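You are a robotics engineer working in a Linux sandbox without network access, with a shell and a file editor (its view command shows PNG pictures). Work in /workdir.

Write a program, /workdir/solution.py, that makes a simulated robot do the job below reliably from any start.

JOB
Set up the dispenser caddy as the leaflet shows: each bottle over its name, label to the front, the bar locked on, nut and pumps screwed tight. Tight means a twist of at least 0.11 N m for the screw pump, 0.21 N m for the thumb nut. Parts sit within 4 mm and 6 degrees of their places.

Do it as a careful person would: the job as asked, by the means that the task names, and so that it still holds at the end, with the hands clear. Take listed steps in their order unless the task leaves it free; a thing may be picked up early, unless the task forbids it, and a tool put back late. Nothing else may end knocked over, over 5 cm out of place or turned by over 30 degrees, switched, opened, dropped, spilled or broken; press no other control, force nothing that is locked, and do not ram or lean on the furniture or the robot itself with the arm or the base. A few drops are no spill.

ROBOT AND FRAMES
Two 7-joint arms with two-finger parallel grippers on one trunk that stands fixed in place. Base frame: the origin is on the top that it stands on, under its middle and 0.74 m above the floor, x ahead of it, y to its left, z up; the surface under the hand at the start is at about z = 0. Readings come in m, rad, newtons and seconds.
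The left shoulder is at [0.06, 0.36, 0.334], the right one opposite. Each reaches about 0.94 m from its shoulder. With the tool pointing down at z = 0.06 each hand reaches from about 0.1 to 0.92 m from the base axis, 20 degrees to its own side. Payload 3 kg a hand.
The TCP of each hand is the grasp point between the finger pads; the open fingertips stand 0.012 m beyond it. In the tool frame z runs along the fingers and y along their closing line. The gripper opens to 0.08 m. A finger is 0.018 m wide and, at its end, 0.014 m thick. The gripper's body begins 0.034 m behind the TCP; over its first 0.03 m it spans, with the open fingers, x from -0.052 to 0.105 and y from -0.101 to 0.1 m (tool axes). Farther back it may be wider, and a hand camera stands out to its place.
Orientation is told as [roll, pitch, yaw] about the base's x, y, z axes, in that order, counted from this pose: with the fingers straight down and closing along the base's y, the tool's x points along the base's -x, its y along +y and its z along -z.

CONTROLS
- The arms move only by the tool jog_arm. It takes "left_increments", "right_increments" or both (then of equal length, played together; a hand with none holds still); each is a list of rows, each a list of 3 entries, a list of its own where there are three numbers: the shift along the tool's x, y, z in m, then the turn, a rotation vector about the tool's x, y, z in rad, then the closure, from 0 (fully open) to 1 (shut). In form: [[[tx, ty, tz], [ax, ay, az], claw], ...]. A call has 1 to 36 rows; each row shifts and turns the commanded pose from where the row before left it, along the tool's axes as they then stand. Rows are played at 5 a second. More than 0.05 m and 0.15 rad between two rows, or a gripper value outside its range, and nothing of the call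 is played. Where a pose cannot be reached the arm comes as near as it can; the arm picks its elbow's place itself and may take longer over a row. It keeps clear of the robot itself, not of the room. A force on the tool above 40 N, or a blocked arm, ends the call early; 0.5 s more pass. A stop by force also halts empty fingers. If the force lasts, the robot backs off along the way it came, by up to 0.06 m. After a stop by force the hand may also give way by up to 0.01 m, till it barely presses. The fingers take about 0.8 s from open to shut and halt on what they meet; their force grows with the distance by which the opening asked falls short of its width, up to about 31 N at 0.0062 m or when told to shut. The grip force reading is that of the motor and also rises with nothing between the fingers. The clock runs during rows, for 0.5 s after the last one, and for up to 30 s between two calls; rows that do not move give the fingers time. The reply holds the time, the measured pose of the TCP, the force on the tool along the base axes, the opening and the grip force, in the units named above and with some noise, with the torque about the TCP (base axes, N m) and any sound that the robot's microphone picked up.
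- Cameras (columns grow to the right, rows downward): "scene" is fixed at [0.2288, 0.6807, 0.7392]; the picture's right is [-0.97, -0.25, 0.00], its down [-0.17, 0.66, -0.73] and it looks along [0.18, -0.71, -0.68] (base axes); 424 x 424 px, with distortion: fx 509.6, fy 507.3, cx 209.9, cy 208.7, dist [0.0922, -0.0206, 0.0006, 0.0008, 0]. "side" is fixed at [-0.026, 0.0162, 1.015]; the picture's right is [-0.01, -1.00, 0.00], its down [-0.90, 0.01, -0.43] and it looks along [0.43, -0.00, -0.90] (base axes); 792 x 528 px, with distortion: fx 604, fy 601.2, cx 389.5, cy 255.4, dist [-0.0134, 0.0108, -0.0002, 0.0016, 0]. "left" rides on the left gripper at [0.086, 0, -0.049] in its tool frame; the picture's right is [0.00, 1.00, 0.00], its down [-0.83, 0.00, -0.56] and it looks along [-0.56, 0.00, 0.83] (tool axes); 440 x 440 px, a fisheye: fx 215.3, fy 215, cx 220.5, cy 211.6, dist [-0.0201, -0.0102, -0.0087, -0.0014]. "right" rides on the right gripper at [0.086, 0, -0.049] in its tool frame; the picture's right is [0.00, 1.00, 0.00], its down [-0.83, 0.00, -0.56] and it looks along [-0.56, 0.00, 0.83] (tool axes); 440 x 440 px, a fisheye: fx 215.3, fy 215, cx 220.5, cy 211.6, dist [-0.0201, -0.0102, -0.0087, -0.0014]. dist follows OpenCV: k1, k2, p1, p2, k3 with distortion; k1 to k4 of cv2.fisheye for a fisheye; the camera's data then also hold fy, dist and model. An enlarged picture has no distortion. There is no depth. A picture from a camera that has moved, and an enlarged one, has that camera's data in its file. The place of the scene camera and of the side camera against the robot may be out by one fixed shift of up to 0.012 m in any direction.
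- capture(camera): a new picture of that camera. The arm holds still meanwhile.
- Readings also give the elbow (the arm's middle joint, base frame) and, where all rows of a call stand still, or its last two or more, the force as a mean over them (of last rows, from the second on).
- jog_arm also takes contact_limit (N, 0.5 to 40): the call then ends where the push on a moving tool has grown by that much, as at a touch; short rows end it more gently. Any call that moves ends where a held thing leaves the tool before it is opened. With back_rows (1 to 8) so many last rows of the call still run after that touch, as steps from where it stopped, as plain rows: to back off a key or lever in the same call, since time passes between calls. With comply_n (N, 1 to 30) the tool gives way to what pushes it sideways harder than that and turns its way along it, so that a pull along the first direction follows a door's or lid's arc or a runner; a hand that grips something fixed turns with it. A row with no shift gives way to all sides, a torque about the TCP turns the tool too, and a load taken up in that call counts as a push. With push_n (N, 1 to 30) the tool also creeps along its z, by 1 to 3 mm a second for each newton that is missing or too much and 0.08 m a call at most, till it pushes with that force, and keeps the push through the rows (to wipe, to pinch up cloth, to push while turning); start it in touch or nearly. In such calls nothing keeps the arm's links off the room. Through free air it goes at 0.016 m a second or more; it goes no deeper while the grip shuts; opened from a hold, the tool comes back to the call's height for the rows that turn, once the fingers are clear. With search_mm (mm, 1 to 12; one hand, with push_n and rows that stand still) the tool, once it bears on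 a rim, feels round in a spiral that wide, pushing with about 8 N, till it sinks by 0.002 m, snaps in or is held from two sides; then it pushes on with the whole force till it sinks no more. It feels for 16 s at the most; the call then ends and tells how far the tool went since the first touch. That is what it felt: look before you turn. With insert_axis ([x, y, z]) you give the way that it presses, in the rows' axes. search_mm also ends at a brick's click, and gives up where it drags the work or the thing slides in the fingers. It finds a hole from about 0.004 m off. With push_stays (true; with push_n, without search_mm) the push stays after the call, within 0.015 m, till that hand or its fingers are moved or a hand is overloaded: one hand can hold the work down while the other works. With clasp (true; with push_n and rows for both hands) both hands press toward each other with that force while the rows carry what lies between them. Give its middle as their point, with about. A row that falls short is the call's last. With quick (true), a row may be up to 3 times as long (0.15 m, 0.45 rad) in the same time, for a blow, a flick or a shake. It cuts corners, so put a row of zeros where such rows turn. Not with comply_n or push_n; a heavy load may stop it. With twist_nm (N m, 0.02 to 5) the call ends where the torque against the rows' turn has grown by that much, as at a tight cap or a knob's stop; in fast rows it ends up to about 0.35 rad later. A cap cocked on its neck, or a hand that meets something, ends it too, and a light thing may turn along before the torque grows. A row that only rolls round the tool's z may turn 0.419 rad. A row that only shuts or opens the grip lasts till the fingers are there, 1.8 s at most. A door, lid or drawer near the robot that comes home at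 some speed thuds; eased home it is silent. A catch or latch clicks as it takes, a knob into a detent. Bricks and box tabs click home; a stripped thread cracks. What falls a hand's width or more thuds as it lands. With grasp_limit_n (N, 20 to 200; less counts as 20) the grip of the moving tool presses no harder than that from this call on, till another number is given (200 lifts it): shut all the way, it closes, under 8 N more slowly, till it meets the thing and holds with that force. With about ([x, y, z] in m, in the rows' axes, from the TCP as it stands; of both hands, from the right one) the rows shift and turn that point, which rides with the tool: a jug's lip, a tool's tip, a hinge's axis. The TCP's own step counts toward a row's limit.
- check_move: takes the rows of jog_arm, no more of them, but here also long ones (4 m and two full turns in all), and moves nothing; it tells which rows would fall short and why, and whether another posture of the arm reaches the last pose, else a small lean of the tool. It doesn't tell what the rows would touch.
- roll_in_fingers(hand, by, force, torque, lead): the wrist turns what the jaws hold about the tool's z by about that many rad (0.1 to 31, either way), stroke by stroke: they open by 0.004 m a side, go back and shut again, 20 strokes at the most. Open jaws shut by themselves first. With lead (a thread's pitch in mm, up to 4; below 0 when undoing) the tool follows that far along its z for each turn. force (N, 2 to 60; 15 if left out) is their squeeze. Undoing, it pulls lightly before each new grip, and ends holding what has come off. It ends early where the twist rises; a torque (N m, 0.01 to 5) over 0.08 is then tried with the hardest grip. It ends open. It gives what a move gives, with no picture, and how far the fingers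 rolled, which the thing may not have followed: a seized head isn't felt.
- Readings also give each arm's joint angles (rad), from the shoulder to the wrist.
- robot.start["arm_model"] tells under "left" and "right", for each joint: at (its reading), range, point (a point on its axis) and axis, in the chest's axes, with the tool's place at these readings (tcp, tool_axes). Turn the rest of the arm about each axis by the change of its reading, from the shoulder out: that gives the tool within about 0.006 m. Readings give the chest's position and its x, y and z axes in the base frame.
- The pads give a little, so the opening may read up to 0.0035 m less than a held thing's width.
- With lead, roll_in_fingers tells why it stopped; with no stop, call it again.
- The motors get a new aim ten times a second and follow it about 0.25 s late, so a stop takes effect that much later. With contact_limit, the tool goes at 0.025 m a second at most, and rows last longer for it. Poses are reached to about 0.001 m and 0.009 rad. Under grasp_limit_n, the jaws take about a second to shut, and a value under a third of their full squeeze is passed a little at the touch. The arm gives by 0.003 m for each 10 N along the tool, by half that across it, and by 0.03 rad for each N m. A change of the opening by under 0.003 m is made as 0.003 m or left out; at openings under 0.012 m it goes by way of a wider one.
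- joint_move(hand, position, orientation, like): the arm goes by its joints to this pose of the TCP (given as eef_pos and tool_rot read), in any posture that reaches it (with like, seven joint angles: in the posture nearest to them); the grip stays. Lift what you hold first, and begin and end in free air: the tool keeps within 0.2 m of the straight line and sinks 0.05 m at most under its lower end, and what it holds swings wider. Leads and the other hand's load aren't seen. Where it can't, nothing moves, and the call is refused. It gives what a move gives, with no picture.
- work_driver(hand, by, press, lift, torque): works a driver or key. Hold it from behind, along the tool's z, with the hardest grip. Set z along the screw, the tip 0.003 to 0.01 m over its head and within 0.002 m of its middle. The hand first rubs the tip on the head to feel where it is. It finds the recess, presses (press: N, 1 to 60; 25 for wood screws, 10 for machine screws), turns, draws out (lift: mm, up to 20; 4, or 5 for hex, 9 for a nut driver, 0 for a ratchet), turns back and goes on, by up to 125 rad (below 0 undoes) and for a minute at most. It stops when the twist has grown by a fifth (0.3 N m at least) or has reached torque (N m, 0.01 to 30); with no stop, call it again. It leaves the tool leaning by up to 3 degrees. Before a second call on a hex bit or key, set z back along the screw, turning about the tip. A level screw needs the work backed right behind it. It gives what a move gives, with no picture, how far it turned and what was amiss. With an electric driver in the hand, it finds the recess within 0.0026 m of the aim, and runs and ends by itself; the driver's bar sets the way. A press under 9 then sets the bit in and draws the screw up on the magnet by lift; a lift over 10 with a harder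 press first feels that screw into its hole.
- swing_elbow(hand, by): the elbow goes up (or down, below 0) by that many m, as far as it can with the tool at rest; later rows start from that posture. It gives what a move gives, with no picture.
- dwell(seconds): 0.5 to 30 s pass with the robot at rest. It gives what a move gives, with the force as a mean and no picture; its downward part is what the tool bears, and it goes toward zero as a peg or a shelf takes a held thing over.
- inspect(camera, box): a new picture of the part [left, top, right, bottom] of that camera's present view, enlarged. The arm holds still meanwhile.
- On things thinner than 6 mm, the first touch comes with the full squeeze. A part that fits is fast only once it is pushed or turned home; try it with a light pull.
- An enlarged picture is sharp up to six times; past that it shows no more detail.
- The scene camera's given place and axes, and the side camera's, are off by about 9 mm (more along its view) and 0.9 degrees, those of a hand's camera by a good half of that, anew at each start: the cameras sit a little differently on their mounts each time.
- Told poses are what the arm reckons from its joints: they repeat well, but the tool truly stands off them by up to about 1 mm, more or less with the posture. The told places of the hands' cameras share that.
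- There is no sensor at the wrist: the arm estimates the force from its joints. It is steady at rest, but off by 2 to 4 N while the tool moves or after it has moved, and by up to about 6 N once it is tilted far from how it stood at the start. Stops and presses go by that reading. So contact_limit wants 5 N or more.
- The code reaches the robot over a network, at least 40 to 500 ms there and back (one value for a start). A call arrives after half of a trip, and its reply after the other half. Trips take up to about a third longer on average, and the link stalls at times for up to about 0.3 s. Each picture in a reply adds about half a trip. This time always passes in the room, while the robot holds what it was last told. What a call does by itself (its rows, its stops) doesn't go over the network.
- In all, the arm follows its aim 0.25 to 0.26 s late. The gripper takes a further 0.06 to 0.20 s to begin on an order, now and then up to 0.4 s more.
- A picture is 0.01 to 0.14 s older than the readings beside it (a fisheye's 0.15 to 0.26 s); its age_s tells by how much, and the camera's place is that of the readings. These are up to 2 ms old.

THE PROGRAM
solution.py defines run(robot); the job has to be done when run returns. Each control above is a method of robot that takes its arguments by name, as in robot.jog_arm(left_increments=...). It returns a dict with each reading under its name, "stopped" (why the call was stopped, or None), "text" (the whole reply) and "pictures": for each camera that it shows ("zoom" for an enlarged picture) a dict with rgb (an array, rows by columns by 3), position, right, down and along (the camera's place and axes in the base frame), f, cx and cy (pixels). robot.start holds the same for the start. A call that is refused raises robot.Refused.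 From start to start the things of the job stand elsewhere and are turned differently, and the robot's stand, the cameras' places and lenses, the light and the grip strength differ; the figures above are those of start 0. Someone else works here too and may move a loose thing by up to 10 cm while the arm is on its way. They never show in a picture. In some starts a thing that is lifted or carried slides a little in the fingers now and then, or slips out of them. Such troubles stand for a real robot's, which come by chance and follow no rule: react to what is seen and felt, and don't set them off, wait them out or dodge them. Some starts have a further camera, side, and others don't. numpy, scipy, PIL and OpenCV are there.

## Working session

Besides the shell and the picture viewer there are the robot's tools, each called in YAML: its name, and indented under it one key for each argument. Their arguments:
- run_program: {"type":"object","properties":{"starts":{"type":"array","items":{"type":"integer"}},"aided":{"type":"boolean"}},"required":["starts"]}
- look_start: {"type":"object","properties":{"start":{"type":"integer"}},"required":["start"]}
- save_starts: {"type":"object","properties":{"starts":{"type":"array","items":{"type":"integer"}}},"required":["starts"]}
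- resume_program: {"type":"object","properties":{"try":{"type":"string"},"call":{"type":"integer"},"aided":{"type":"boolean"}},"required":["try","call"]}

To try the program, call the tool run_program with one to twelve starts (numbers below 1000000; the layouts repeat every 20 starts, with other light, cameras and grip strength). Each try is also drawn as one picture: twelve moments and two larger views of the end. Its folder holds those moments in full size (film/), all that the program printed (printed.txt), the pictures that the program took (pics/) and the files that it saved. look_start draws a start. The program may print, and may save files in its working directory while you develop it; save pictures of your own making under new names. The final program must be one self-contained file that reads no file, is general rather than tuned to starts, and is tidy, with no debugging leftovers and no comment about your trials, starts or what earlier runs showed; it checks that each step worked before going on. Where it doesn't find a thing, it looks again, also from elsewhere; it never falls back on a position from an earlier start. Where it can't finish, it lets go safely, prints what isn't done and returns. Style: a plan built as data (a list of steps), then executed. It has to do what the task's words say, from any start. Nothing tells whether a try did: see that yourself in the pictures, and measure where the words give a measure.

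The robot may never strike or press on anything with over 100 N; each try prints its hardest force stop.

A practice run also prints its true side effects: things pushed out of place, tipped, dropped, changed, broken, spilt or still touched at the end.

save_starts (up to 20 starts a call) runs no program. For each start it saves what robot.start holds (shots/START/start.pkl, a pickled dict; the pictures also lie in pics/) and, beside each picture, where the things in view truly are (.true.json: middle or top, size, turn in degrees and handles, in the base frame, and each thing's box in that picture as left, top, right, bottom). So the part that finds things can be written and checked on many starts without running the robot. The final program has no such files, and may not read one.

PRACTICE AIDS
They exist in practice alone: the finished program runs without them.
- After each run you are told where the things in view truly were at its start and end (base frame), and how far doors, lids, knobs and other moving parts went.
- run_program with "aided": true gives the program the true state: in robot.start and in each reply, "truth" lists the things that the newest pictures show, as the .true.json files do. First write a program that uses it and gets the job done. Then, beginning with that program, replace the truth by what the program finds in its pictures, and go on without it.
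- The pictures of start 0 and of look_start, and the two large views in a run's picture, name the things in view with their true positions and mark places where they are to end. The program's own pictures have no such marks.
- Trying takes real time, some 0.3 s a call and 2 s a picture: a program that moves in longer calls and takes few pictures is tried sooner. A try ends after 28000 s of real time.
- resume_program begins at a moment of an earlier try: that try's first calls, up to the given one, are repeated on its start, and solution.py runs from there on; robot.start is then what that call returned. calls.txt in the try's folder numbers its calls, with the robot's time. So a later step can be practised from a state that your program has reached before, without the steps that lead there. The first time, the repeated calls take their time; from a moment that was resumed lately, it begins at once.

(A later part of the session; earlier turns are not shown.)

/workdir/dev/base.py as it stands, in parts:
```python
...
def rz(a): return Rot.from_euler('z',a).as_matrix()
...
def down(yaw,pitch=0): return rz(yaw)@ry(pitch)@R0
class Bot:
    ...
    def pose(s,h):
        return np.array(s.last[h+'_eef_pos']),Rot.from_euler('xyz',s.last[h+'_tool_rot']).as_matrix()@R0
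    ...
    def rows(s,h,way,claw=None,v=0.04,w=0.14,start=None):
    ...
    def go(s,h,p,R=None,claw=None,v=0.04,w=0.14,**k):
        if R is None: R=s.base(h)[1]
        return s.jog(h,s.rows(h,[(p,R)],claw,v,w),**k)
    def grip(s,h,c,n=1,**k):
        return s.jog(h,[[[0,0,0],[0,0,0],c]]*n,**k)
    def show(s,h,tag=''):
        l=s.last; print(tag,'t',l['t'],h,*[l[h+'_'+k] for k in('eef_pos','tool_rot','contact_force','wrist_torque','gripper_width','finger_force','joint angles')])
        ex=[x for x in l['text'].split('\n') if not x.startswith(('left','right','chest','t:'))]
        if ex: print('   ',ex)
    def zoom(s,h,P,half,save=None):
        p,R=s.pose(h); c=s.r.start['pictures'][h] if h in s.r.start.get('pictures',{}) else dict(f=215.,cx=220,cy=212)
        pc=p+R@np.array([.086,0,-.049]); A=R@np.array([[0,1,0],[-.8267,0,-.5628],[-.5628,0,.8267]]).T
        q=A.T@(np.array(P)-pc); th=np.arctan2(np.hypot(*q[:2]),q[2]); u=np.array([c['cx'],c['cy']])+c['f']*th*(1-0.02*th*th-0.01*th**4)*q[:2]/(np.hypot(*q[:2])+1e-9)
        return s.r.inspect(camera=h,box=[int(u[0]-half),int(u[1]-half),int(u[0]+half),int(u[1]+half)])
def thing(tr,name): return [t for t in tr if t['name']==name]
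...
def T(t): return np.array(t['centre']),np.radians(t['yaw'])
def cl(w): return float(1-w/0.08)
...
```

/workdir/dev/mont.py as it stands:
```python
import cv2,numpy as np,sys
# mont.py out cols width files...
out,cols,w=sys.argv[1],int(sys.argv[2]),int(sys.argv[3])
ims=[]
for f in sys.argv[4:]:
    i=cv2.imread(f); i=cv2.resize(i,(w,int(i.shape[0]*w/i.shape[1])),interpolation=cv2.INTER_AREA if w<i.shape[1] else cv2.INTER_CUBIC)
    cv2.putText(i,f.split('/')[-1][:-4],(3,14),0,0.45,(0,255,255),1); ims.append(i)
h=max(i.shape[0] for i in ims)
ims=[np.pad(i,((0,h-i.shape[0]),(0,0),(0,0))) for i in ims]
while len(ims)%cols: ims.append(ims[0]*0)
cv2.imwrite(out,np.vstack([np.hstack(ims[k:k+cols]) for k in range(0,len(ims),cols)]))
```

run_program:
  starts: [14]
  aided: true

```text
start 14: the program ran to its end; ended at 56 s after 39 calls; force stops 0; side effects: none; picture: runs/005_start14/film.png
truly, at the start (base frame, m): dispenser caddy middle [0.385, 0.04, 0.059], turned -87.0 degrees; shampoo bottle middle [0.404, 0.334, 0.056], turned 159.0 degrees; conditioner bottle middle [0.312, 0.241, 0.056], turned -94.0 degrees; body wash bottle middle [0.461, 0.234, 0.056], turned 137.0 degrees; locking bar middle [0.246, 0.017, 0.015], turned -105.0 degrees; screw pump middle [0.389, -0.214, 0.076], turned -86.0 degrees; screw pump middle [0.403, -0.277, 0.076], turned -78.0 degrees; screw pump middle [0.443, -0.376, 0.013], turned 108.0 degrees; thumb nut middle [0.261, -0.146, 0.011], turned -90.0 degrees; leaflet middle [0.627, 0.096, 0.133], turned -85.0 degrees; pump stand middle [0.412, -0.276, 0.047], turned -78.0 degrees
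truly, at the end (base frame, m): dispenser caddy middle [0.385, 0.04, 0.059], turned -87.0 degrees; shampoo bottle middle [0.381, 0.107, 0.064], turned -87.0 degrees; conditioner bottle middle [0.385, 0.045, 0.068], turned -87.0 degrees; body wash bottle middle [0.388, -0.011, 0.067], turned -87.0 degrees; locking bar middle [0.246, 0.017, 0.015], turned -105.0 degrees; screw pump middle [0.389, -0.214, 0.076], turned -86.0 degrees; screw pump middle [0.403, -0.277, 0.076], turned -78.0 degrees; screw pump middle [0.443, -0.376, 0.013], turned 108.0 degrees; thumb nut middle [0.261, -0.146, 0.011], turned -90.0 degrees; leaflet middle [0.627, 0.096, 0.133], turned -85.0 degrees; pump stand middle [0.412, -0.276, 0.047], turned -78.0 degrees; bar rest middle [0.244, 0.011, 0.006], turned -105.0 degrees
.3125, 0.2419, 0.0857] [0.009, 0.004, -0.07] [-0.3, 1.0, 0.6] [0.16, 0.02, -0.13] 0.08 0.1 [-0.63, -0.276, 1.377, 3.012, 0.963, 0.326, -0.269]
grip t 27.6 left [0.3123, 0.2419, 0.0858] [0.002, 0.0, -0.07] [-1.5, 0.2, 5.4] [0.2, -0.11, -0.19] 0.0459 19.5 [-0.618, -0.269, 1.367, 3.016, 0.977, 0.318, -0.283]
up t 29.2 left [0.3116, 0.2413, 0.2607] [0.009, 0.003, -0.068] [-0.4, -0.4, -1.6] [0.27, 0.09, -0.28] 0.0459 19.9 [-0.269, -1.051, 0.759, 2.925, 0.682, 1.215, -0.176]
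over t 32.2 left [0.3836, 0.0712, 0.1246] [0.005, -0.004, 0.052] [-0.7, 0.9, -0.1] [-0.13, -0.08, -0.21] 0.0459 20.1 [-0.922, -0.588, 1.768, 2.545, 0.956, 0.721, 0.119]
STOP stopped in row 5 (left hand): the force on the tool changed by as much as was asked; the commanded pose now lies on the row's line, as far along as the tool got
down t 33.9 left [0.3842, 0.0705, 0.1114] [0.007, -0.003, 0.052] [0.8, 0.9, -0.8] [-0.15, 0.26, -0.39] 0.0459 19.9 [-0.979, -0.597, 1.838, 2.538, 0.99, 0.698, 0.098]
    ["stopped in row 5 (left hand): the force on the tool changed by as much as was asked; the commanded pose now lies on the row's line, as far along as the tool got"]
   TRUTH conditioner bottle [0.385, 0.045, 0.067] -87.0 29 [0.007, 0.128]
shampoo bottle -0.3665191429188095 1.6231562043547259
at t 41.4 left [0.4032, 0.3348, 0.0842] [0.0, 0.003, -0.365] [0.2, 1.3, -0.6] [-0.22, 0.06, -0.23] 0.08 0.1 [-0.89, 0.047, 0.918, 2.889, -0.169, 0.232, -0.173]
grip t 43.0 left [0.4034, 0.3348, 0.0842] [0.0, 0.002, -0.365] [0.3, 1.3, -0.6] [-0.16, 0.05, -0.25] 0.0459 20.2 [-0.888, 0.047, 0.916, 2.889, -0.173, 0.229, -0.171]
up t 45.0 left [0.4033, 0.3335, 0.2597] [-0.002, 0.002, -0.367] [-0.5, -0.1, -2.5] [-0.19, -0.1, -0.23] 0.0459 19.9 [-0.62, -0.693, 0.721, 2.775, 0.529, 0.995, -0.7]
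over t 50.1 left [0.3791, 0.1406, 0.125] [0.004, 0.004, 1.618] [-0.3, 1.0, -1.1] [-0.09, 0.12, -0.23] 0.0459 20.2 [-0.831, -1.026, 1.607, 2.649, 1.323, 1.084, 1.351]
STOP stopped in row 5 (left hand): the force on the tool changed by as much as was asked; the commanded pose now lies on the row's line, as far along as the tool got
down t 51.8 left [0.3796, 0.1399, 0.1099] [0.002, 0.002, 1.618] [-0.6, 0.3, 1.0] [0.1, -0.08, -0.21] 0.0459 19.7 [-0.867, -0.958, 1.669, 2.646, 1.328, 0.998, 1.349]
    ["stopped in row 5 (left hand): the force on the tool changed by as much as was asked; the commanded pose now lies on the row's line, as far along as the tool got"]
   TRUTH shampoo bottle [0.381, 0.107, 0.064] -87.0 42 [0.007, 0.121]
```

```bash
cd /workdir; R=$(ls -d runs/*|tail -1); cut -c1-250 $R/printed.txt; python3 dev/mont.py v/a.png 2 600 $(ls $R/pics/*zoom.png|head -4)
```

```text
body wash bottle -0.7504915783575612 1.6231562043547267
at t 6.2 left [0.4614, 0.234, 0.0852] [0.0, 0.0, -0.75] [-1.1, 0.3, 0.0] [0.07, -0.1, -0.25] 0.08 0.0 [0.293, 0.171, 0.01, 2.655, -0.007, 0.318, -0.44]
grip t 7.9 left [0.4611, 0.2341, 0.0851] [0.002, 0.0, -0.751] [-1.1, 0.3, -0.3] [0.07, -0.13, -0.22] 0.0459 19.8 [0.295, 0.169, 0.009, 2.656, -0.01, 0.316, -0.436]
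up t 9.4 left [0.4603, 0.2345, 0.2607] [0.002, 0.0, -0.751] [-0.1, 0.7, -2.0] [-0.08, -0.12, -0.17] 0.0459 20.6 [0.288, -0.288, 0.017, 2.583, 0.005, 0.846, -0.45]
over t 15.1 left [0.3873, 0.0009, 0.1246] [-0.002, 0.005, 1.627] [-0.1, 1.3, -1.8] [-0.2, -0.05, -0.26] 0.0459 20.7 [-1.004, -0.656, 1.89, 2.379, 0.962, 0.785, 1.801]
STOP stopped in row 5 (left hand): the force on the tool changed by as much as was asked; the commanded pose now lies on the row's line, as far along as the tool got
down t 16.8 left [0.387, -0.0004, 0.1094] [0.0, 0.005, 1.625] [-1.1, 0.2, -0.8] [-0.11, -0.2, -0.23] 0.0459 20.0 [-1.045, -0.677, 1.948, 2.368, 1.0, 0.768, 1.78]
    ["stopped in row 5 (left hand): the force on the tool changed by as much as was asked; the commanded pose now lies on the row's line, as far along as the tool got"]
   TRUTH body wash bottle [0.388, -0.004, 0.064] -87.0 0 [0.008, 0.12]
conditioner bottle -0.06981317007977328 0.05235987755983018
at t 26.0 left [0.3125, 0.2419, 0.0857] [0.009, 0.004, -0.07] [-0.3, 1.0, 0.6] [0.16, 0.02, -0.13] 0.08 0.1 [-0.63, -0.276, 1.377, 3.012, 0.963, 0.326, -0.269]
grip t 27.6 left [0.3123, 0.2419, 0.0858] [0.002, 0.0, -0.07] [-1.5, 0.2, 5.4] [0.2, -0.11, -0.19] 0.0459 19.5 [-0.618, -0.269, 1.367, 3.016, 0.977, 0.318, -0.283]
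up t 29.2 left [0.3116, 0.2413, 0.2607] [0.009, 0.003, -0.068] [-0.4, -0.4, -1.6] [0.27, 0.09, -0.28] 0.0459 19.9 [-0.269, -1.051, 0.759, 2.925, 0.682, 1.215, -0.176]
over t 32.2 left [0.3836, 0.0712, 0.1246] [0.005, -0.004, 0.052] [-0.7, 0.9, -0.1] [-0.13, -0.08, -0.21] 0.0459 20.1 [-0.922, -0.588, 1.768, 2.545, 0.956, 0.721, 0.119]
STOP stopped in row 5 (left hand): the force on the tool changed by as much as was asked; the commanded pose now lies on the row's line, as far along as the tool got
down t 33.9 left [0.3842, 0.0705, 0.1114] [0.007, -0.003, 0.052] [0.8, 0.9, -0.8] [-0.15, 0.26, -0.39] 0.0459 19.9 [-0.979, -0.597, 1.838, 2.538, 0.99, 0.698, 0.098]
    ["stopped in row 5 (left hand): the force on the tool changed by as much as was asked; the commanded pose now lies on the row's line, as far along as the tool got"]
   TRUTH conditioner bottle [0.385, 0.045, 0.067] -87.0 29 [0.007, 0.128]
shampoo bottle -0.3665191429188095 1.6231562043547259
at t 41.4 left [0.4032, 0.3348, 0.0842] [0.0, 0.003, -0.365] [0.2, 1.3, -0.6] [-0.22, 0.06, -0.23] 0.08 0.1 [-0.89, 0.047, 0.918, 2.889, -0.169, 0.232, -0.173]
grip t 43.0 left [0.4034, 0.3348, 0.0842] [0.0, 0.002, -0.365] [0.3, 1.3, -0.6] [-0.16, 0.05, -0.25] 0.0459 20.2 [-0.888, 0.047, 0.916, 2.889, -0.173, 0.229, -0.171]
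up t 45.0 left [0.4033, 0.3335, 0.2597] [-0.002, 0.002, -0.367] [-0.5, -0.1, -2.5] [-0.19, -0.1, -0.23] 0.0459 19.9 [-0.62, -0.693, 0.721, 2.775, 0.529, 0.995, -0.7]
over t 50.1 left [0.3791, 0.1406, 0.125] [0.004, 0.004, 1.618] [-0.3, 1.0, -1.1] [-0.09, 0.12, -0.23] 0.0459 20.2 [-0.831, -1.026, 1.607, 2.649, 1.323, 1.084, 1.351]
STOP stopped in row 5 (left hand): the force on the tool changed by as much as was asked; the commanded pose now lies on the row's line, as far along as the tool got
down t 51.8 left [0.3796, 0.1399, 0.1099] [0.002, 0.002, 1.618] [-0.6, 0.3, 1.0] [0.1, -0.08, -0.21] 0.0459 19.7 [-0.867, -0.958, 1.669, 2.646, 1.328, 0.998, 1.349]
    ["stopped in row 5 (left hand): the force on the tool changed by as much as was asked; the commanded pose now lies on the row's line, as far along as the tool got"]
   TRUTH shampoo bottle [0.381, 0.107, 0.064] -87.0 42 [0.007, 0.121]
```

View /workdir/v/a.png

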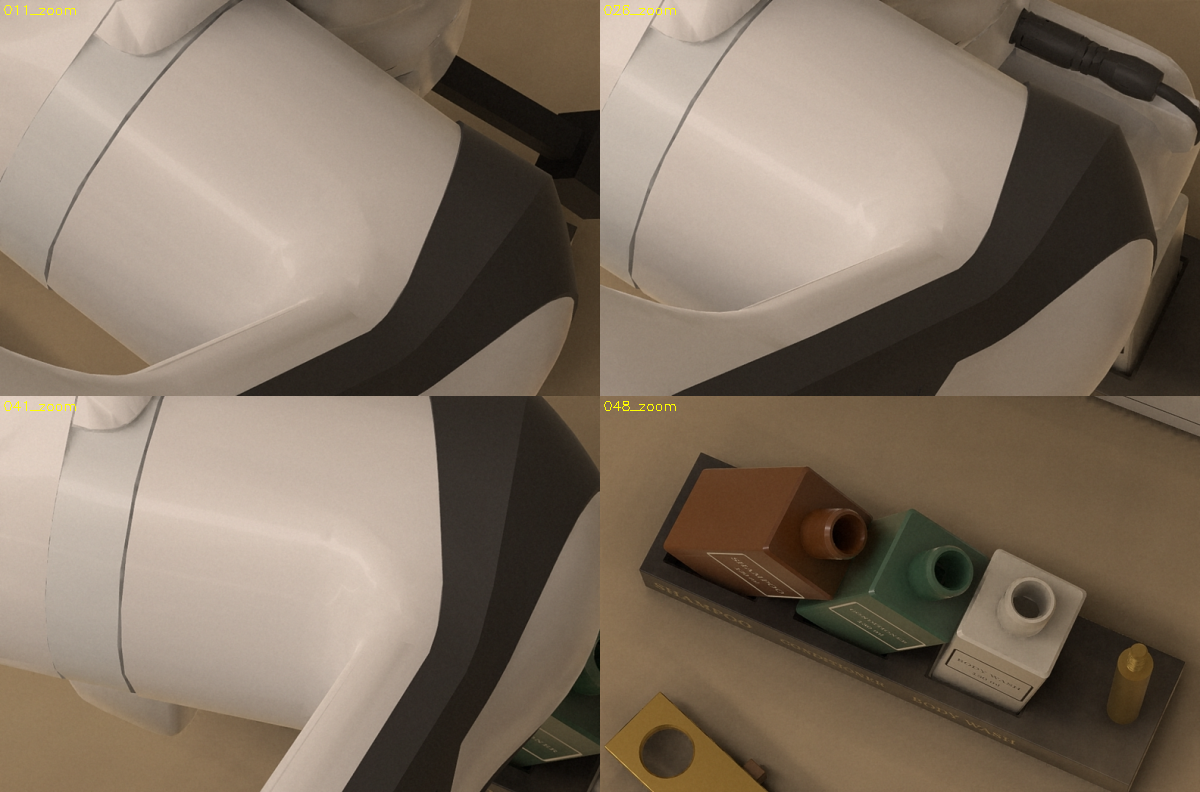

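```bash
cd /workdir; cat >> dev/base.py <<'E'
class Log:
    def __init__(s,b): s.b=b; s.items=[]
    def add(s,tag,h,r):
        pic=list(r['pictures'].values())[0]
        s.items.append(dict(tag=tag,hand=h,pic=pic,pose=s.b.pose(h),width=s.b.last[h+'_gripper_width'],q=s.b.last[h+'_joint angles']))
        pickle.dump(dict(items=s.items,start=s.b.r.start),open('log.pkl','wb'))
def both(b,L,Rr,**k):
    a=b.rows('left',[L]); c=b.rows('right',[Rr]); n=max(len(a),len(c))
    a+=[[[0,0,0],[0,0,0],a[-1][2]]]*(n-len(a)); c+=[[[0,0,0],[0,0,0],c[-1][2]]]*(n-len(c))
    b.last=b.r.jog_arm(left_increments=a,right_increments=c,**k); b.cmd['left']=(np.array(L[0]),L[1]); b.cmd['right']=(np.array(Rr[0]),Rr[1])
    if b.last['stopped']: print('STOP',b.last['stopped'])
E
cat > solution.py <<'E'
import sys,os; sys.path.insert(0,'/workdir/dev')
from base import *
def run(robot):
    b=Bot(robot); tr=robot.start['truth']; lg=Log(b)
    up=lambda h:(b.pose(h)[0]*[1,1,0]+[0,0,0.40],b.pose(h)[1])
    both(b,up('left'),up('right'))
    Rt=down(0,0.5)
    for yl,yr in((0.13,-0.36),(0.40,-0.12)):
        both(b,([0.40,yl,0.36],Rt),([0.40,yr,0.36],Rt)); b.last=robot.dwell(seconds=0.5)
        for h in('left','right'): lg.add('survey',h,robot.capture(camera=h)); b.show(h)
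    c,cy=T(thing(tr,'dispenser caddy')[0]); c[2]=0.03
    both(b,([0.40,0.42,0.36],down(0)),([0.40,-0.40,0.36],down(0)))
    for h,s in(('left',1),('right',-1)):
        for yaw in(-0.9*s,0,0.9*s):
            p=c-0.05*rz(yaw)[:,0]; p[2]=0.22
            b.go(h,p,down(yaw)); b.last=robot.dwell(seconds=0.5); b.show(h)
            lg.add('caddy',h,b.zoom(h,c,105))
        b.go(h,[0.40,0.42*s,0.36],down(0))
        b.grip(h,cl(0.04)); b.last=robot.dwell(seconds=0.5)
        lg.add('fingers',h,b.zoom(h,b.pose(h)[0]+[0,0,0.005],80))
        b.grip(h,0)
E
```

```text
(no output)
```

run_program:
  starts: [0,2,14]
  aided: true

```text
start 0: the program ran to its end; ended at 51 s after 38 calls; force stops 0; side effects: none; picture: runs/006_start0/film.png
truly, at the start (base frame, m): dispenser caddy middle [0.432, 0.071, 0.059], turned -83.0 degrees; shampoo bottle middle [0.422, 0.335, 0.056], turned 16.0 degrees; conditioner bottle middle [0.237, 0.285, 0.056], turned -98.0 degrees; body wash bottle middle [0.419, 0.258, 0.056], turned -114.0 degrees; locking bar middle [0.302, 0.086, 0.015], turned -88.0 degrees; screw pump middle [0.405, -0.15, 0.021], turned 19.0 degrees; screw pump middle [0.428, -0.246, 0.076], turned -84.0 degrees; screw pump middle [0.457, -0.35, 0.011], turned 69.0 degrees; thumb nut middle [0.253, -0.116, 0.011], turned -94.0 degrees; leaflet middle [0.617, 0.033, 0.133], turned -91.0 degrees; pump stand middle [0.437, -0.245, 0.047], turned -84.0 degrees; bar rest middle [0.303, 0.081, 0.006], turned -88.0 degrees
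truly, at the end (base frame, m): dispenser caddy middle [0.432, 0.071, 0.059], turned -83.0 degrees; shampoo bottle middle [0.422, 0.335, 0.056], turned 16.0 degrees; conditioner bottle middle [0.237, 0.285, 0.056], turned -98.0 degrees; body wash bottle middle [0.419, 0.258, 0.056], turned -114.0 degrees; locking bar middle [0.302, 0.086, 0.015], turned -88.0 degrees; screw pump middle [0.405, -0.15, 0.021], turned 19.0 degrees; screw pump middle [0.428, -0.246, 0.076], turned -84.0 degrees; screw pump middle [0.457, -0.35, 0.011], turned 69.0 degrees; thumb nut middle [0.253, -0.116, 0.011], turned -94.0 degrees; pump stand middle [0.437, -0.245, 0.047], turned -84.0 degrees
 t 4.7 left [0.3997, 0.1303, 0.3604] [0.002, 0.499, 0.002] [-1.8, -0.1, 0.3] [-0.08, -0.16, 0.2] 0.08 0.0 [0.244, -0.162, 0.225, 2.142, 0.248, 1.614, 0.412]
 t 4.7 right [0.3995, -0.3599, 0.3594] [0.002, 0.501, 0.002] [0.6, 3.1, 2.1] [-0.21, -0.11, -0.05] 0.08 0.1 [0.045, -0.328, -0.042, 2.306, -0.009, 1.663, 0.01]
 t 8.7 left [0.4001, 0.4005, 0.3604] [0.002, 0.499, 0.002] [-3.1, -0.9, -1.5] [0.09, -0.19, 0.19] 0.08 0.1 [0.005, -0.323, -0.087, 2.299, -0.063, 1.663, -0.059]
 t 8.7 right [0.3992, -0.1199, 0.3604] [0.002, 0.501, 0.002] [-0.6, 1.3, 1.5] [0.0, -0.15, -0.06] 0.08 0.0 [0.251, -0.148, 0.236, 2.128, 0.257, 1.611, 0.426]
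 t 16.1 left [0.4007, 0.1109, 0.2197] [-0.002, -0.002, -0.9] [-2.3, -0.8, -0.6] [0.2, -0.22, 0.16] 0.08 0.1 [0.452, -0.204, 0.183, 2.62, 0.058, 0.723, -0.314]
 t 19.7 left [0.3823, 0.0719, 0.22] [0.004, -0.002, -0.003] [-1.1, 0.3, -1.0] [-0.01, -0.03, 0.11] 0.08 0.1 [0.394, -0.18, 0.342, 2.585, 0.086, 0.73, 0.663]
 t 23.3 left [0.4007, 0.0327, 0.22] [0.002, -0.004, 0.897] [0.1, -0.3, -0.1] [-0.03, 0.04, 0.03] 0.08 0.0 [0.328, -0.063, 0.44, 2.456, 0.035, 0.745, 1.637]
 t 35.7 right [0.4007, 0.0325, 0.2196] [0.005, -0.002, 0.899] [0.2, 0.2, 0.6] [0.08, -0.11, -0.02] 0.08 0.1 [0.483, 0.073, 0.374, 2.299, -0.031, 0.773, -0.021]
 t 39.2 right [0.3817, 0.0714, 0.2194] [0.0, -0.002, 0.003] [1.2, -0.7, 2.3] [0.16, 0.03, -0.03] 0.08 0.1 [0.576, 0.126, 0.358, 2.232, -0.063, 0.791, 0.972]
 t 42.9 right [0.401, 0.1115, 0.2197] [-0.002, 0.002, -0.902] [-0.4, -0.6, 1.9] [0.18, -0.13, 0.02] 0.08 0.0 [0.677, 0.243, 0.276, 2.07, -0.084, 0.84, 1.904]

start 2: the program ran to its end; ended at 48 s after 38 calls; force stops 0; side effects: none; picture: runs/006_start2/film.png
truly, at the start (base frame, m): dispenser caddy middle [0.432, 0.065, 0.059], turned -101.0 degrees; shampoo bottle middle [0.244, 0.395, 0.056], turned -9.0 degrees; conditioner bottle middle [0.159, 0.255, 0.056], turned 132.0 degrees; body wash bottle middle [0.332, 0.253, 0.056], turned -97.0 degrees; locking bar middle [0.262, 0.017, 0.015], turned -77.0 degrees; screw pump middle [0.367, -0.148, 0.076], turned -94.0 degrees; screw pump middle [0.372, -0.213, 0.076], turned -86.0 degrees; screw pump middle [0.393, -0.402, 0.011], turned -5.0 degrees; thumb nut middle [0.259, -0.173, 0.011], turned -114.0 degrees; leaflet middle [0.643, 0.074, 0.133], turned -89.0 degrees; pump stand middle [0.381,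 -0.213, 0.047], turned -86.0 degrees
truly, at the end (base frame, m): dispenser caddy middle [0.432, 0.065, 0.059], turned -101.0 degrees; shampoo bottle middle [0.244, 0.395, 0.056], turned -9.0 degrees; conditioner bottle middle [0.159, 0.255, 0.056], turned 132.0 degrees; body wash bottle middle [0.332, 0.253, 0.056], turned -97.0 degrees; locking bar middle [0.262, 0.017, 0.015], turned -77.0 degrees; screw pump middle [0.367, -0.148, 0.076], turned -94.0 degrees; screw pump middle [0.372, -0.213, 0.076], turned -86.0 degrees; screw pump middle [0.393, -0.402, 0.011], turned -5.0 degrees; thumb nut middle [0.259, -0.173, 0.011], turned -114.0 degrees; pump stand middle [0.381, -0.213, 0.047], turned -86.0 degrees
 t 4.6 left [0.4003, 0.1299, 0.3601] [0.003, 0.497, 0.003] [1.3, 0.0, -0.5] [0.1, 0.01, 0.0] 0.0799 0.1 [0.248, -0.162, 0.222, 2.142, 0.246, 1.613, 0.414]
 t 4.6 right [0.4, -0.3597, 0.3594] [-0.003, 0.501, 0.002] [-0.4, 1.4, -1.3] [-0.09, 0.16, 0.07] 0.0799 0.1 [0.073, -0.328, -0.065, 2.306, -0.016, 1.663, 0.017]
 t 8.7 left [0.4002, 0.3994, 0.3597] [0.003, 0.498, 0.003] [1.5, 0.9, -0.4] [-0.05, -0.02, 0.1] 0.0799 0.2 [0.009, -0.325, -0.087, 2.3, -0.063, 1.66, -0.056]
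 t 8.7 right [0.3994, -0.1198, 0.3598] [-0.003, 0.501, 0.002] [-1.6, 0.4, 0.2] [0.08, -0.21, 0.13] 0.0799 0.1 [0.278, -0.147, 0.213, 2.126, 0.251, 1.611, 0.429]
 t 15.5 left [0.4008, 0.1048, 0.2199] [-0.004, 0.0, -0.899] [1.0, 1.9, -0.1] [-0.13, 0.22, 0.01] 0.0799 0.0 [0.454, -0.192, 0.192, 2.606, 0.058, 0.726, -0.3]
 t 18.8 left [0.3817, 0.066, 0.2196] [0.002, -0.002, -0.002] [0.4, 0.8, -1.1] [-0.01, 0.03, -0.06] 0.0799 0.1 [0.401, -0.169, 0.344, 2.574, 0.082, 0.728, 0.679]
 t 22.0 left [0.4009, 0.0263, 0.2197] [0.002, -0.002, 0.901] [1.7, 1.4, -1.5] [-0.21, 0.3, 0.02] 0.0799 0.2 [0.344, -0.047, 0.433, 2.44, 0.028, 0.747, 1.656]
 t 33.6 right [0.3998, 0.0264, 0.2192] [0.0, 0.002, 0.901] [-1.6, 1.4, -0.9] [-0.1, -0.02, 0.03] 0.0799 0.0 [0.506, 0.061, 0.344, 2.314, -0.03, 0.771, -0.03]
 t 36.8 right [0.3816, 0.0648, 0.2198] [0.003, 0.0, 0.002] [-0.3, -1.3, 0.7] [0.14, 0.2, -0.02] 0.0799 0.0 [0.586, 0.108, 0.339, 2.253, -0.047, 0.784, 0.955]
 t 40.0 right [0.4002, 0.1048, 0.2194] [-0.006, -0.002, -0.901] [-1.8, -0.7, -1.2] [-0.09, -0.21, 0.05] 0.0799 0.1 [0.682, 0.229, 0.265, 2.087, -0.08, 0.841, 1.894]

start 14: the program ran to its end; ended at 44 s after 38 calls; force stops 0; side effects: none; picture: runs/006_start14/film.png
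truly, at the start (base frame, m): dispenser caddy middle [0.385, 0.04, 0.059], turned -87.0 degrees; shampoo bottle middle [0.404, 0.334, 0.056], turned 159.0 degrees; conditioner bottle middle [0.312, 0.241, 0.056], turned -94.0 degrees; body wash bottle middle [0.461, 0.234, 0.056], turned 137.0 degrees; locking bar middle [0.246, 0.017, 0.015], turned -105.0 degrees; screw pump middle [0.389, -0.214, 0.076], turned -86.0 degrees; screw pump middle [0.403, -0.277, 0.076], turned -78.0 degrees; screw pump middle [0.443, -0.376, 0.013], turned 108.0 degrees; thumb nut middle [0.261, -0.146, 0.011], turned -90.0 degrees; leaflet middle [0.627, 0.096, 0.133], turned -85.0 degrees; pump stand middle [0.412, -0.276, 0.047], turned -78.0 degrees
truly, at the end (base frame, m): dispenser caddy middle [0.385, 0.04, 0.059], turned -87.0 degrees; shampoo bottle middle [0.404, 0.334, 0.056], turned 159.0 degrees; conditioner bottle middle [0.312, 0.241, 0.056], turned -94.0 degrees; body wash bottle middle [0.461, 0.234, 0.056], turned 137.0 degrees; locking bar middle [0.246, 0.017, 0.015], turned -105.0 degrees; screw pump middle [0.389, -0.214, 0.076], turned -86.0 degrees; screw pump middle [0.403, -0.277, 0.076], turned -78.0 degrees; screw pump middle [0.443, -0.376, 0.013], turned 108.0 degrees; thumb nut middle [0.261, -0.146, 0.011], turned -90.0 degrees; pump stand middle [0.412, -0.276, 0.047], turned -78.0 degrees
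 t 4.1 left [0.3998, 0.13, 0.3603] [0.0, 0.502, 0.003] [0.3, 0.8, 0.9] [-0.04, -0.17, -0.02] 0.08 0.1 [0.26, -0.161, 0.209, 2.142, 0.25, 1.614, 0.414]
 t 4.1 right [0.4, -0.3598, 0.3596] [0.002, 0.503, 0.003] [-1.5, 1.2, 2.3] [-0.05, -0.19, 0.03] 0.08 0.0 [0.019, -0.325, -0.017, 2.304, -0.003, 1.667, 0.002]
 t 7.4 left [0.3997, 0.4001, 0.36] [0.0, 0.501, 0.004] [0.1, -0.3, 0.4] [0.11, -0.11, -0.3] 0.08 0.0 [0.019, -0.323, -0.099, 2.299, -0.063, 1.665, -0.054]
 t 7.4 right [0.3996, -0.1199, 0.3602] [0.002, 0.503, 0.003] [-2.1, 2.5, 1.3] [-0.14, -0.22, -0.01] 0.08 0.1 [0.225, -0.148, 0.258, 2.126, 0.26, 1.614, 0.422]
 t 13.6 left [0.354, 0.0794, 0.2198] [0.0, -0.005, -0.899] [-0.4, 1.3, 0.1] [0.12, 0.06, -0.35] 0.08 0.0 [0.518, -0.257, 0.253, 2.669, 0.096, 0.717, -0.208]
 t 16.7 left [0.3349, 0.0402, 0.2205] [0.0, 0.002, -0.002] [0.3, 0.9, -0.2] [-0.21, 0.1, -0.26] 0.08 0.1 [0.438, -0.222, 0.433, 2.616, 0.138, 0.733, 0.756]
 t 19.9 left [0.3541, 0.0011, 0.22] [0.002, 0.002, 0.904] [-0.2, 0.9, 0.0] [-0.01, 0.23, 0.06] 0.08 0.1 [0.337, -0.094, 0.55, 2.484, 0.077, 0.74, 1.731]
 t 30.5 right [0.3537, 0.0007, 0.22] [0.004, 0.0, 0.899] [-0.9, -1.3, -0.9] [-0.04, -0.09, -0.02] 0.08 0.0 [0.487, -0.086, 0.401, 2.482, 0.054, 0.738, -0.051]
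 t 33.7 right [0.3348, 0.0403, 0.2204] [0.002, 0.0, -0.002] [0.5, -1.1, 0.2] [0.03, 0.05, -0.07] 0.08 0.0 [0.49, -0.026, 0.48, 2.414, 0.017, 0.749, 0.958]
 t 36.8 right [0.3536, 0.0791, 0.2201] [-0.002, 0.002, -0.897] [-0.4, 0.5, 0.1] [-0.15, -0.05, -0.01] 0.08 0.0 [0.52, 0.103, 0.464, 2.267, -0.063, 0.785, 1.923]
```

```bash
cd /workdir; R=$(ls -d runs/*|tail -3|head -1); echo $R; cut -c1-250 $R/printed.txt|head -5; python3 dev/mont.py v/a.png 4 440 $(ls $R/pics/*.png|tail -n +5)
```

```text
runs/006_start0
 t 4.7 left [0.3997, 0.1303, 0.3604] [0.002, 0.499, 0.002] [-1.8, -0.1, 0.3] [-0.08, -0.16, 0.2] 0.08 0.0 [0.244, -0.162, 0.225, 2.142, 0.248, 1.614, 0.412]
 t 4.7 right [0.3995, -0.3599, 0.3594] [0.002, 0.501, 0.002] [0.6, 3.1, 2.1] [-0.21, -0.11, -0.05] 0.08 0.1 [0.045, -0.328, -0.042, 2.306, -0.009, 1.663, 0.01]
 t 8.7 left [0.4001, 0.4005, 0.3604] [0.002, 0.499, 0.002] [-3.1, -0.9, -1.5] [0.09, -0.19, 0.19] 0.08 0.1 [0.005, -0.323, -0.087, 2.299, -0.063, 1.663, -0.059]
 t 8.7 right [0.3992, -0.1199, 0.3604] [0.002, 0.501, 0.002] [-0.6, 1.3, 1.5] [0.0, -0.15, -0.06] 0.08 0.0 [0.251, -0.148, 0.236, 2.128, 0.257, 1.611, 0.426]
 t 16.1 left [0.4007, 0.1109, 0.2197] [-0.002, -0.002, -0.9] [-2.3, -0.8, -0.6] [0.2, -0.22, 0.16] 0.08 0.1 [0.452, -0.204, 0.183, 2.62, 0.058, 0.723, -0.314]
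```

View /workdir/v/a.png

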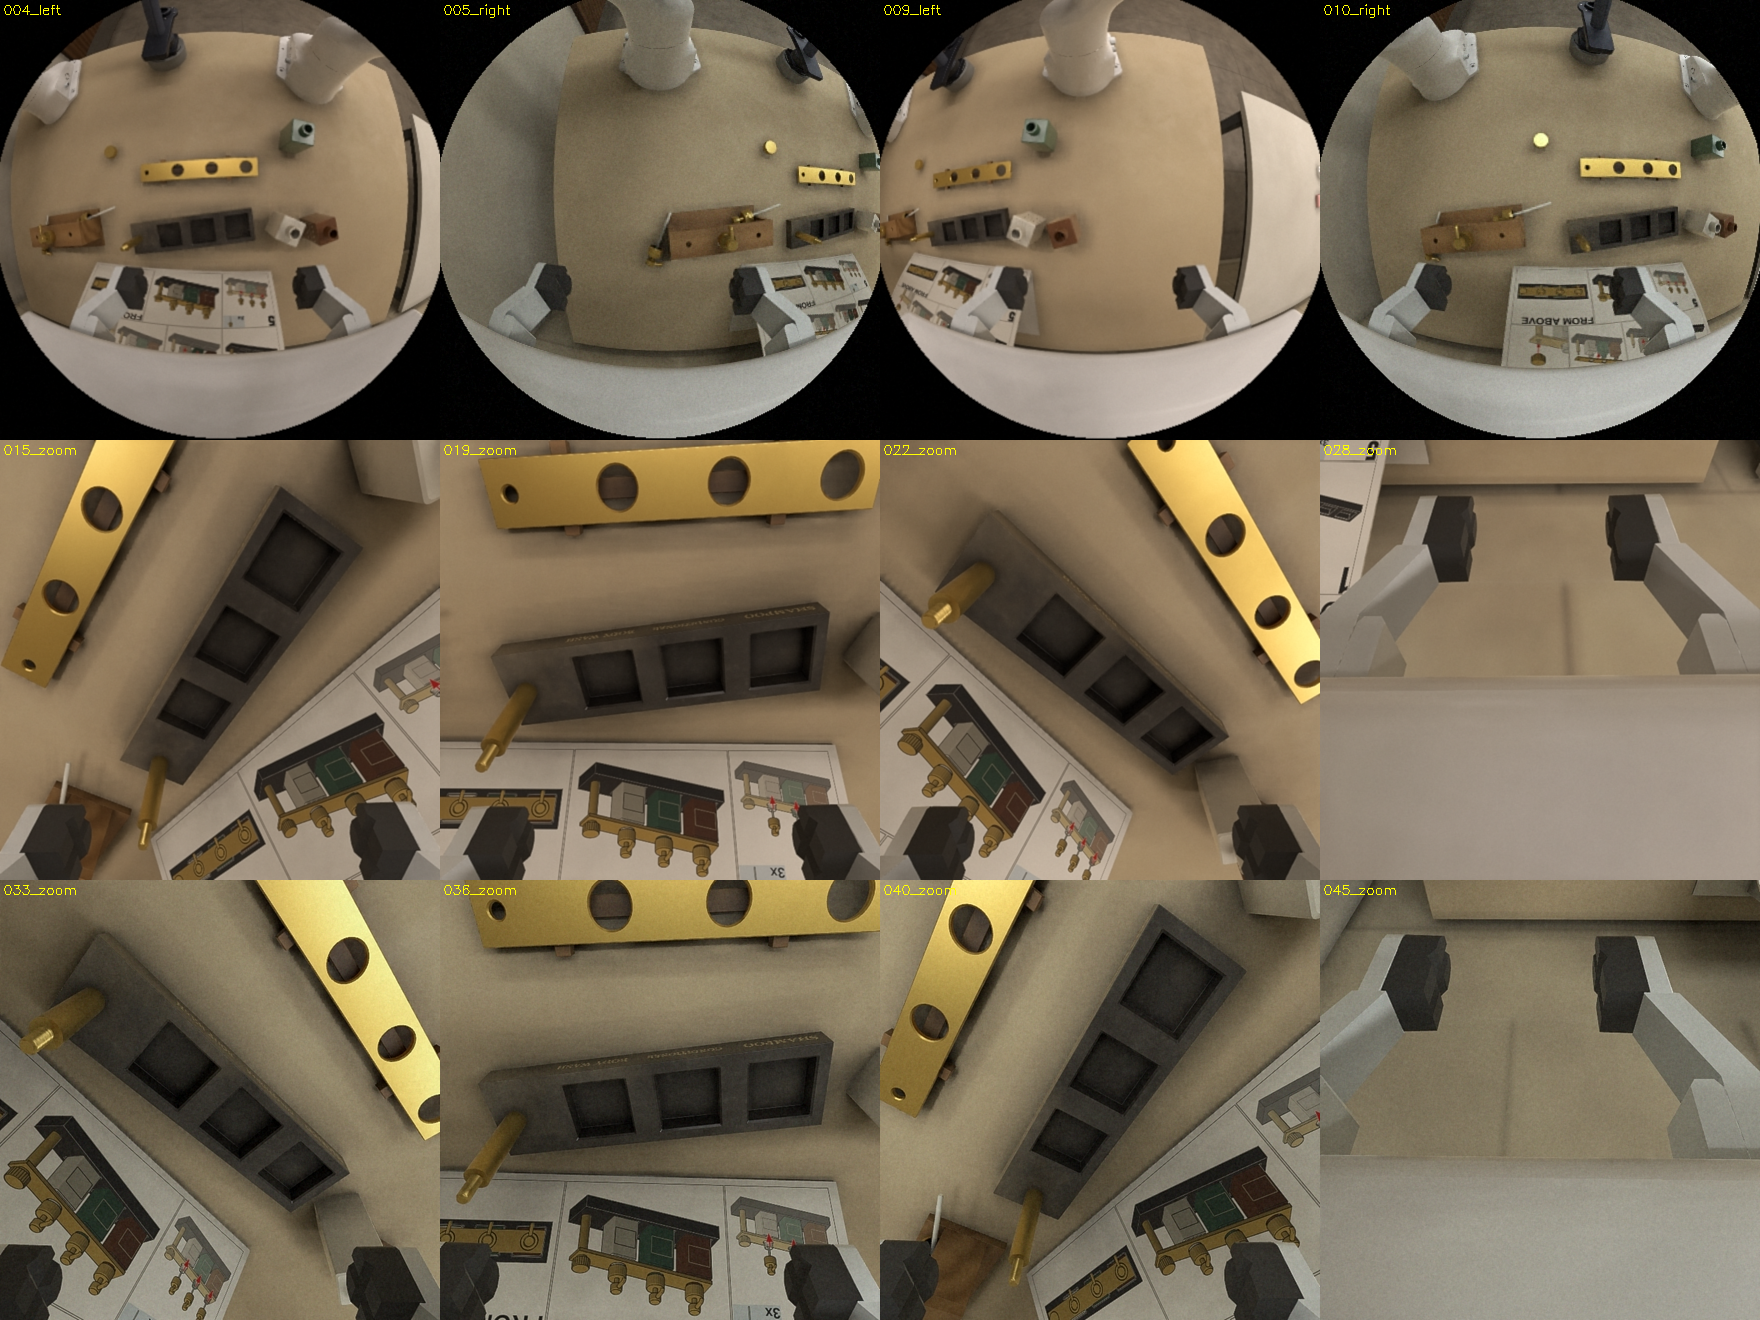

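```bash
cd /workdir
sed -i 's/; b.show(h)//' solution.py
```

```text
(no output)
```

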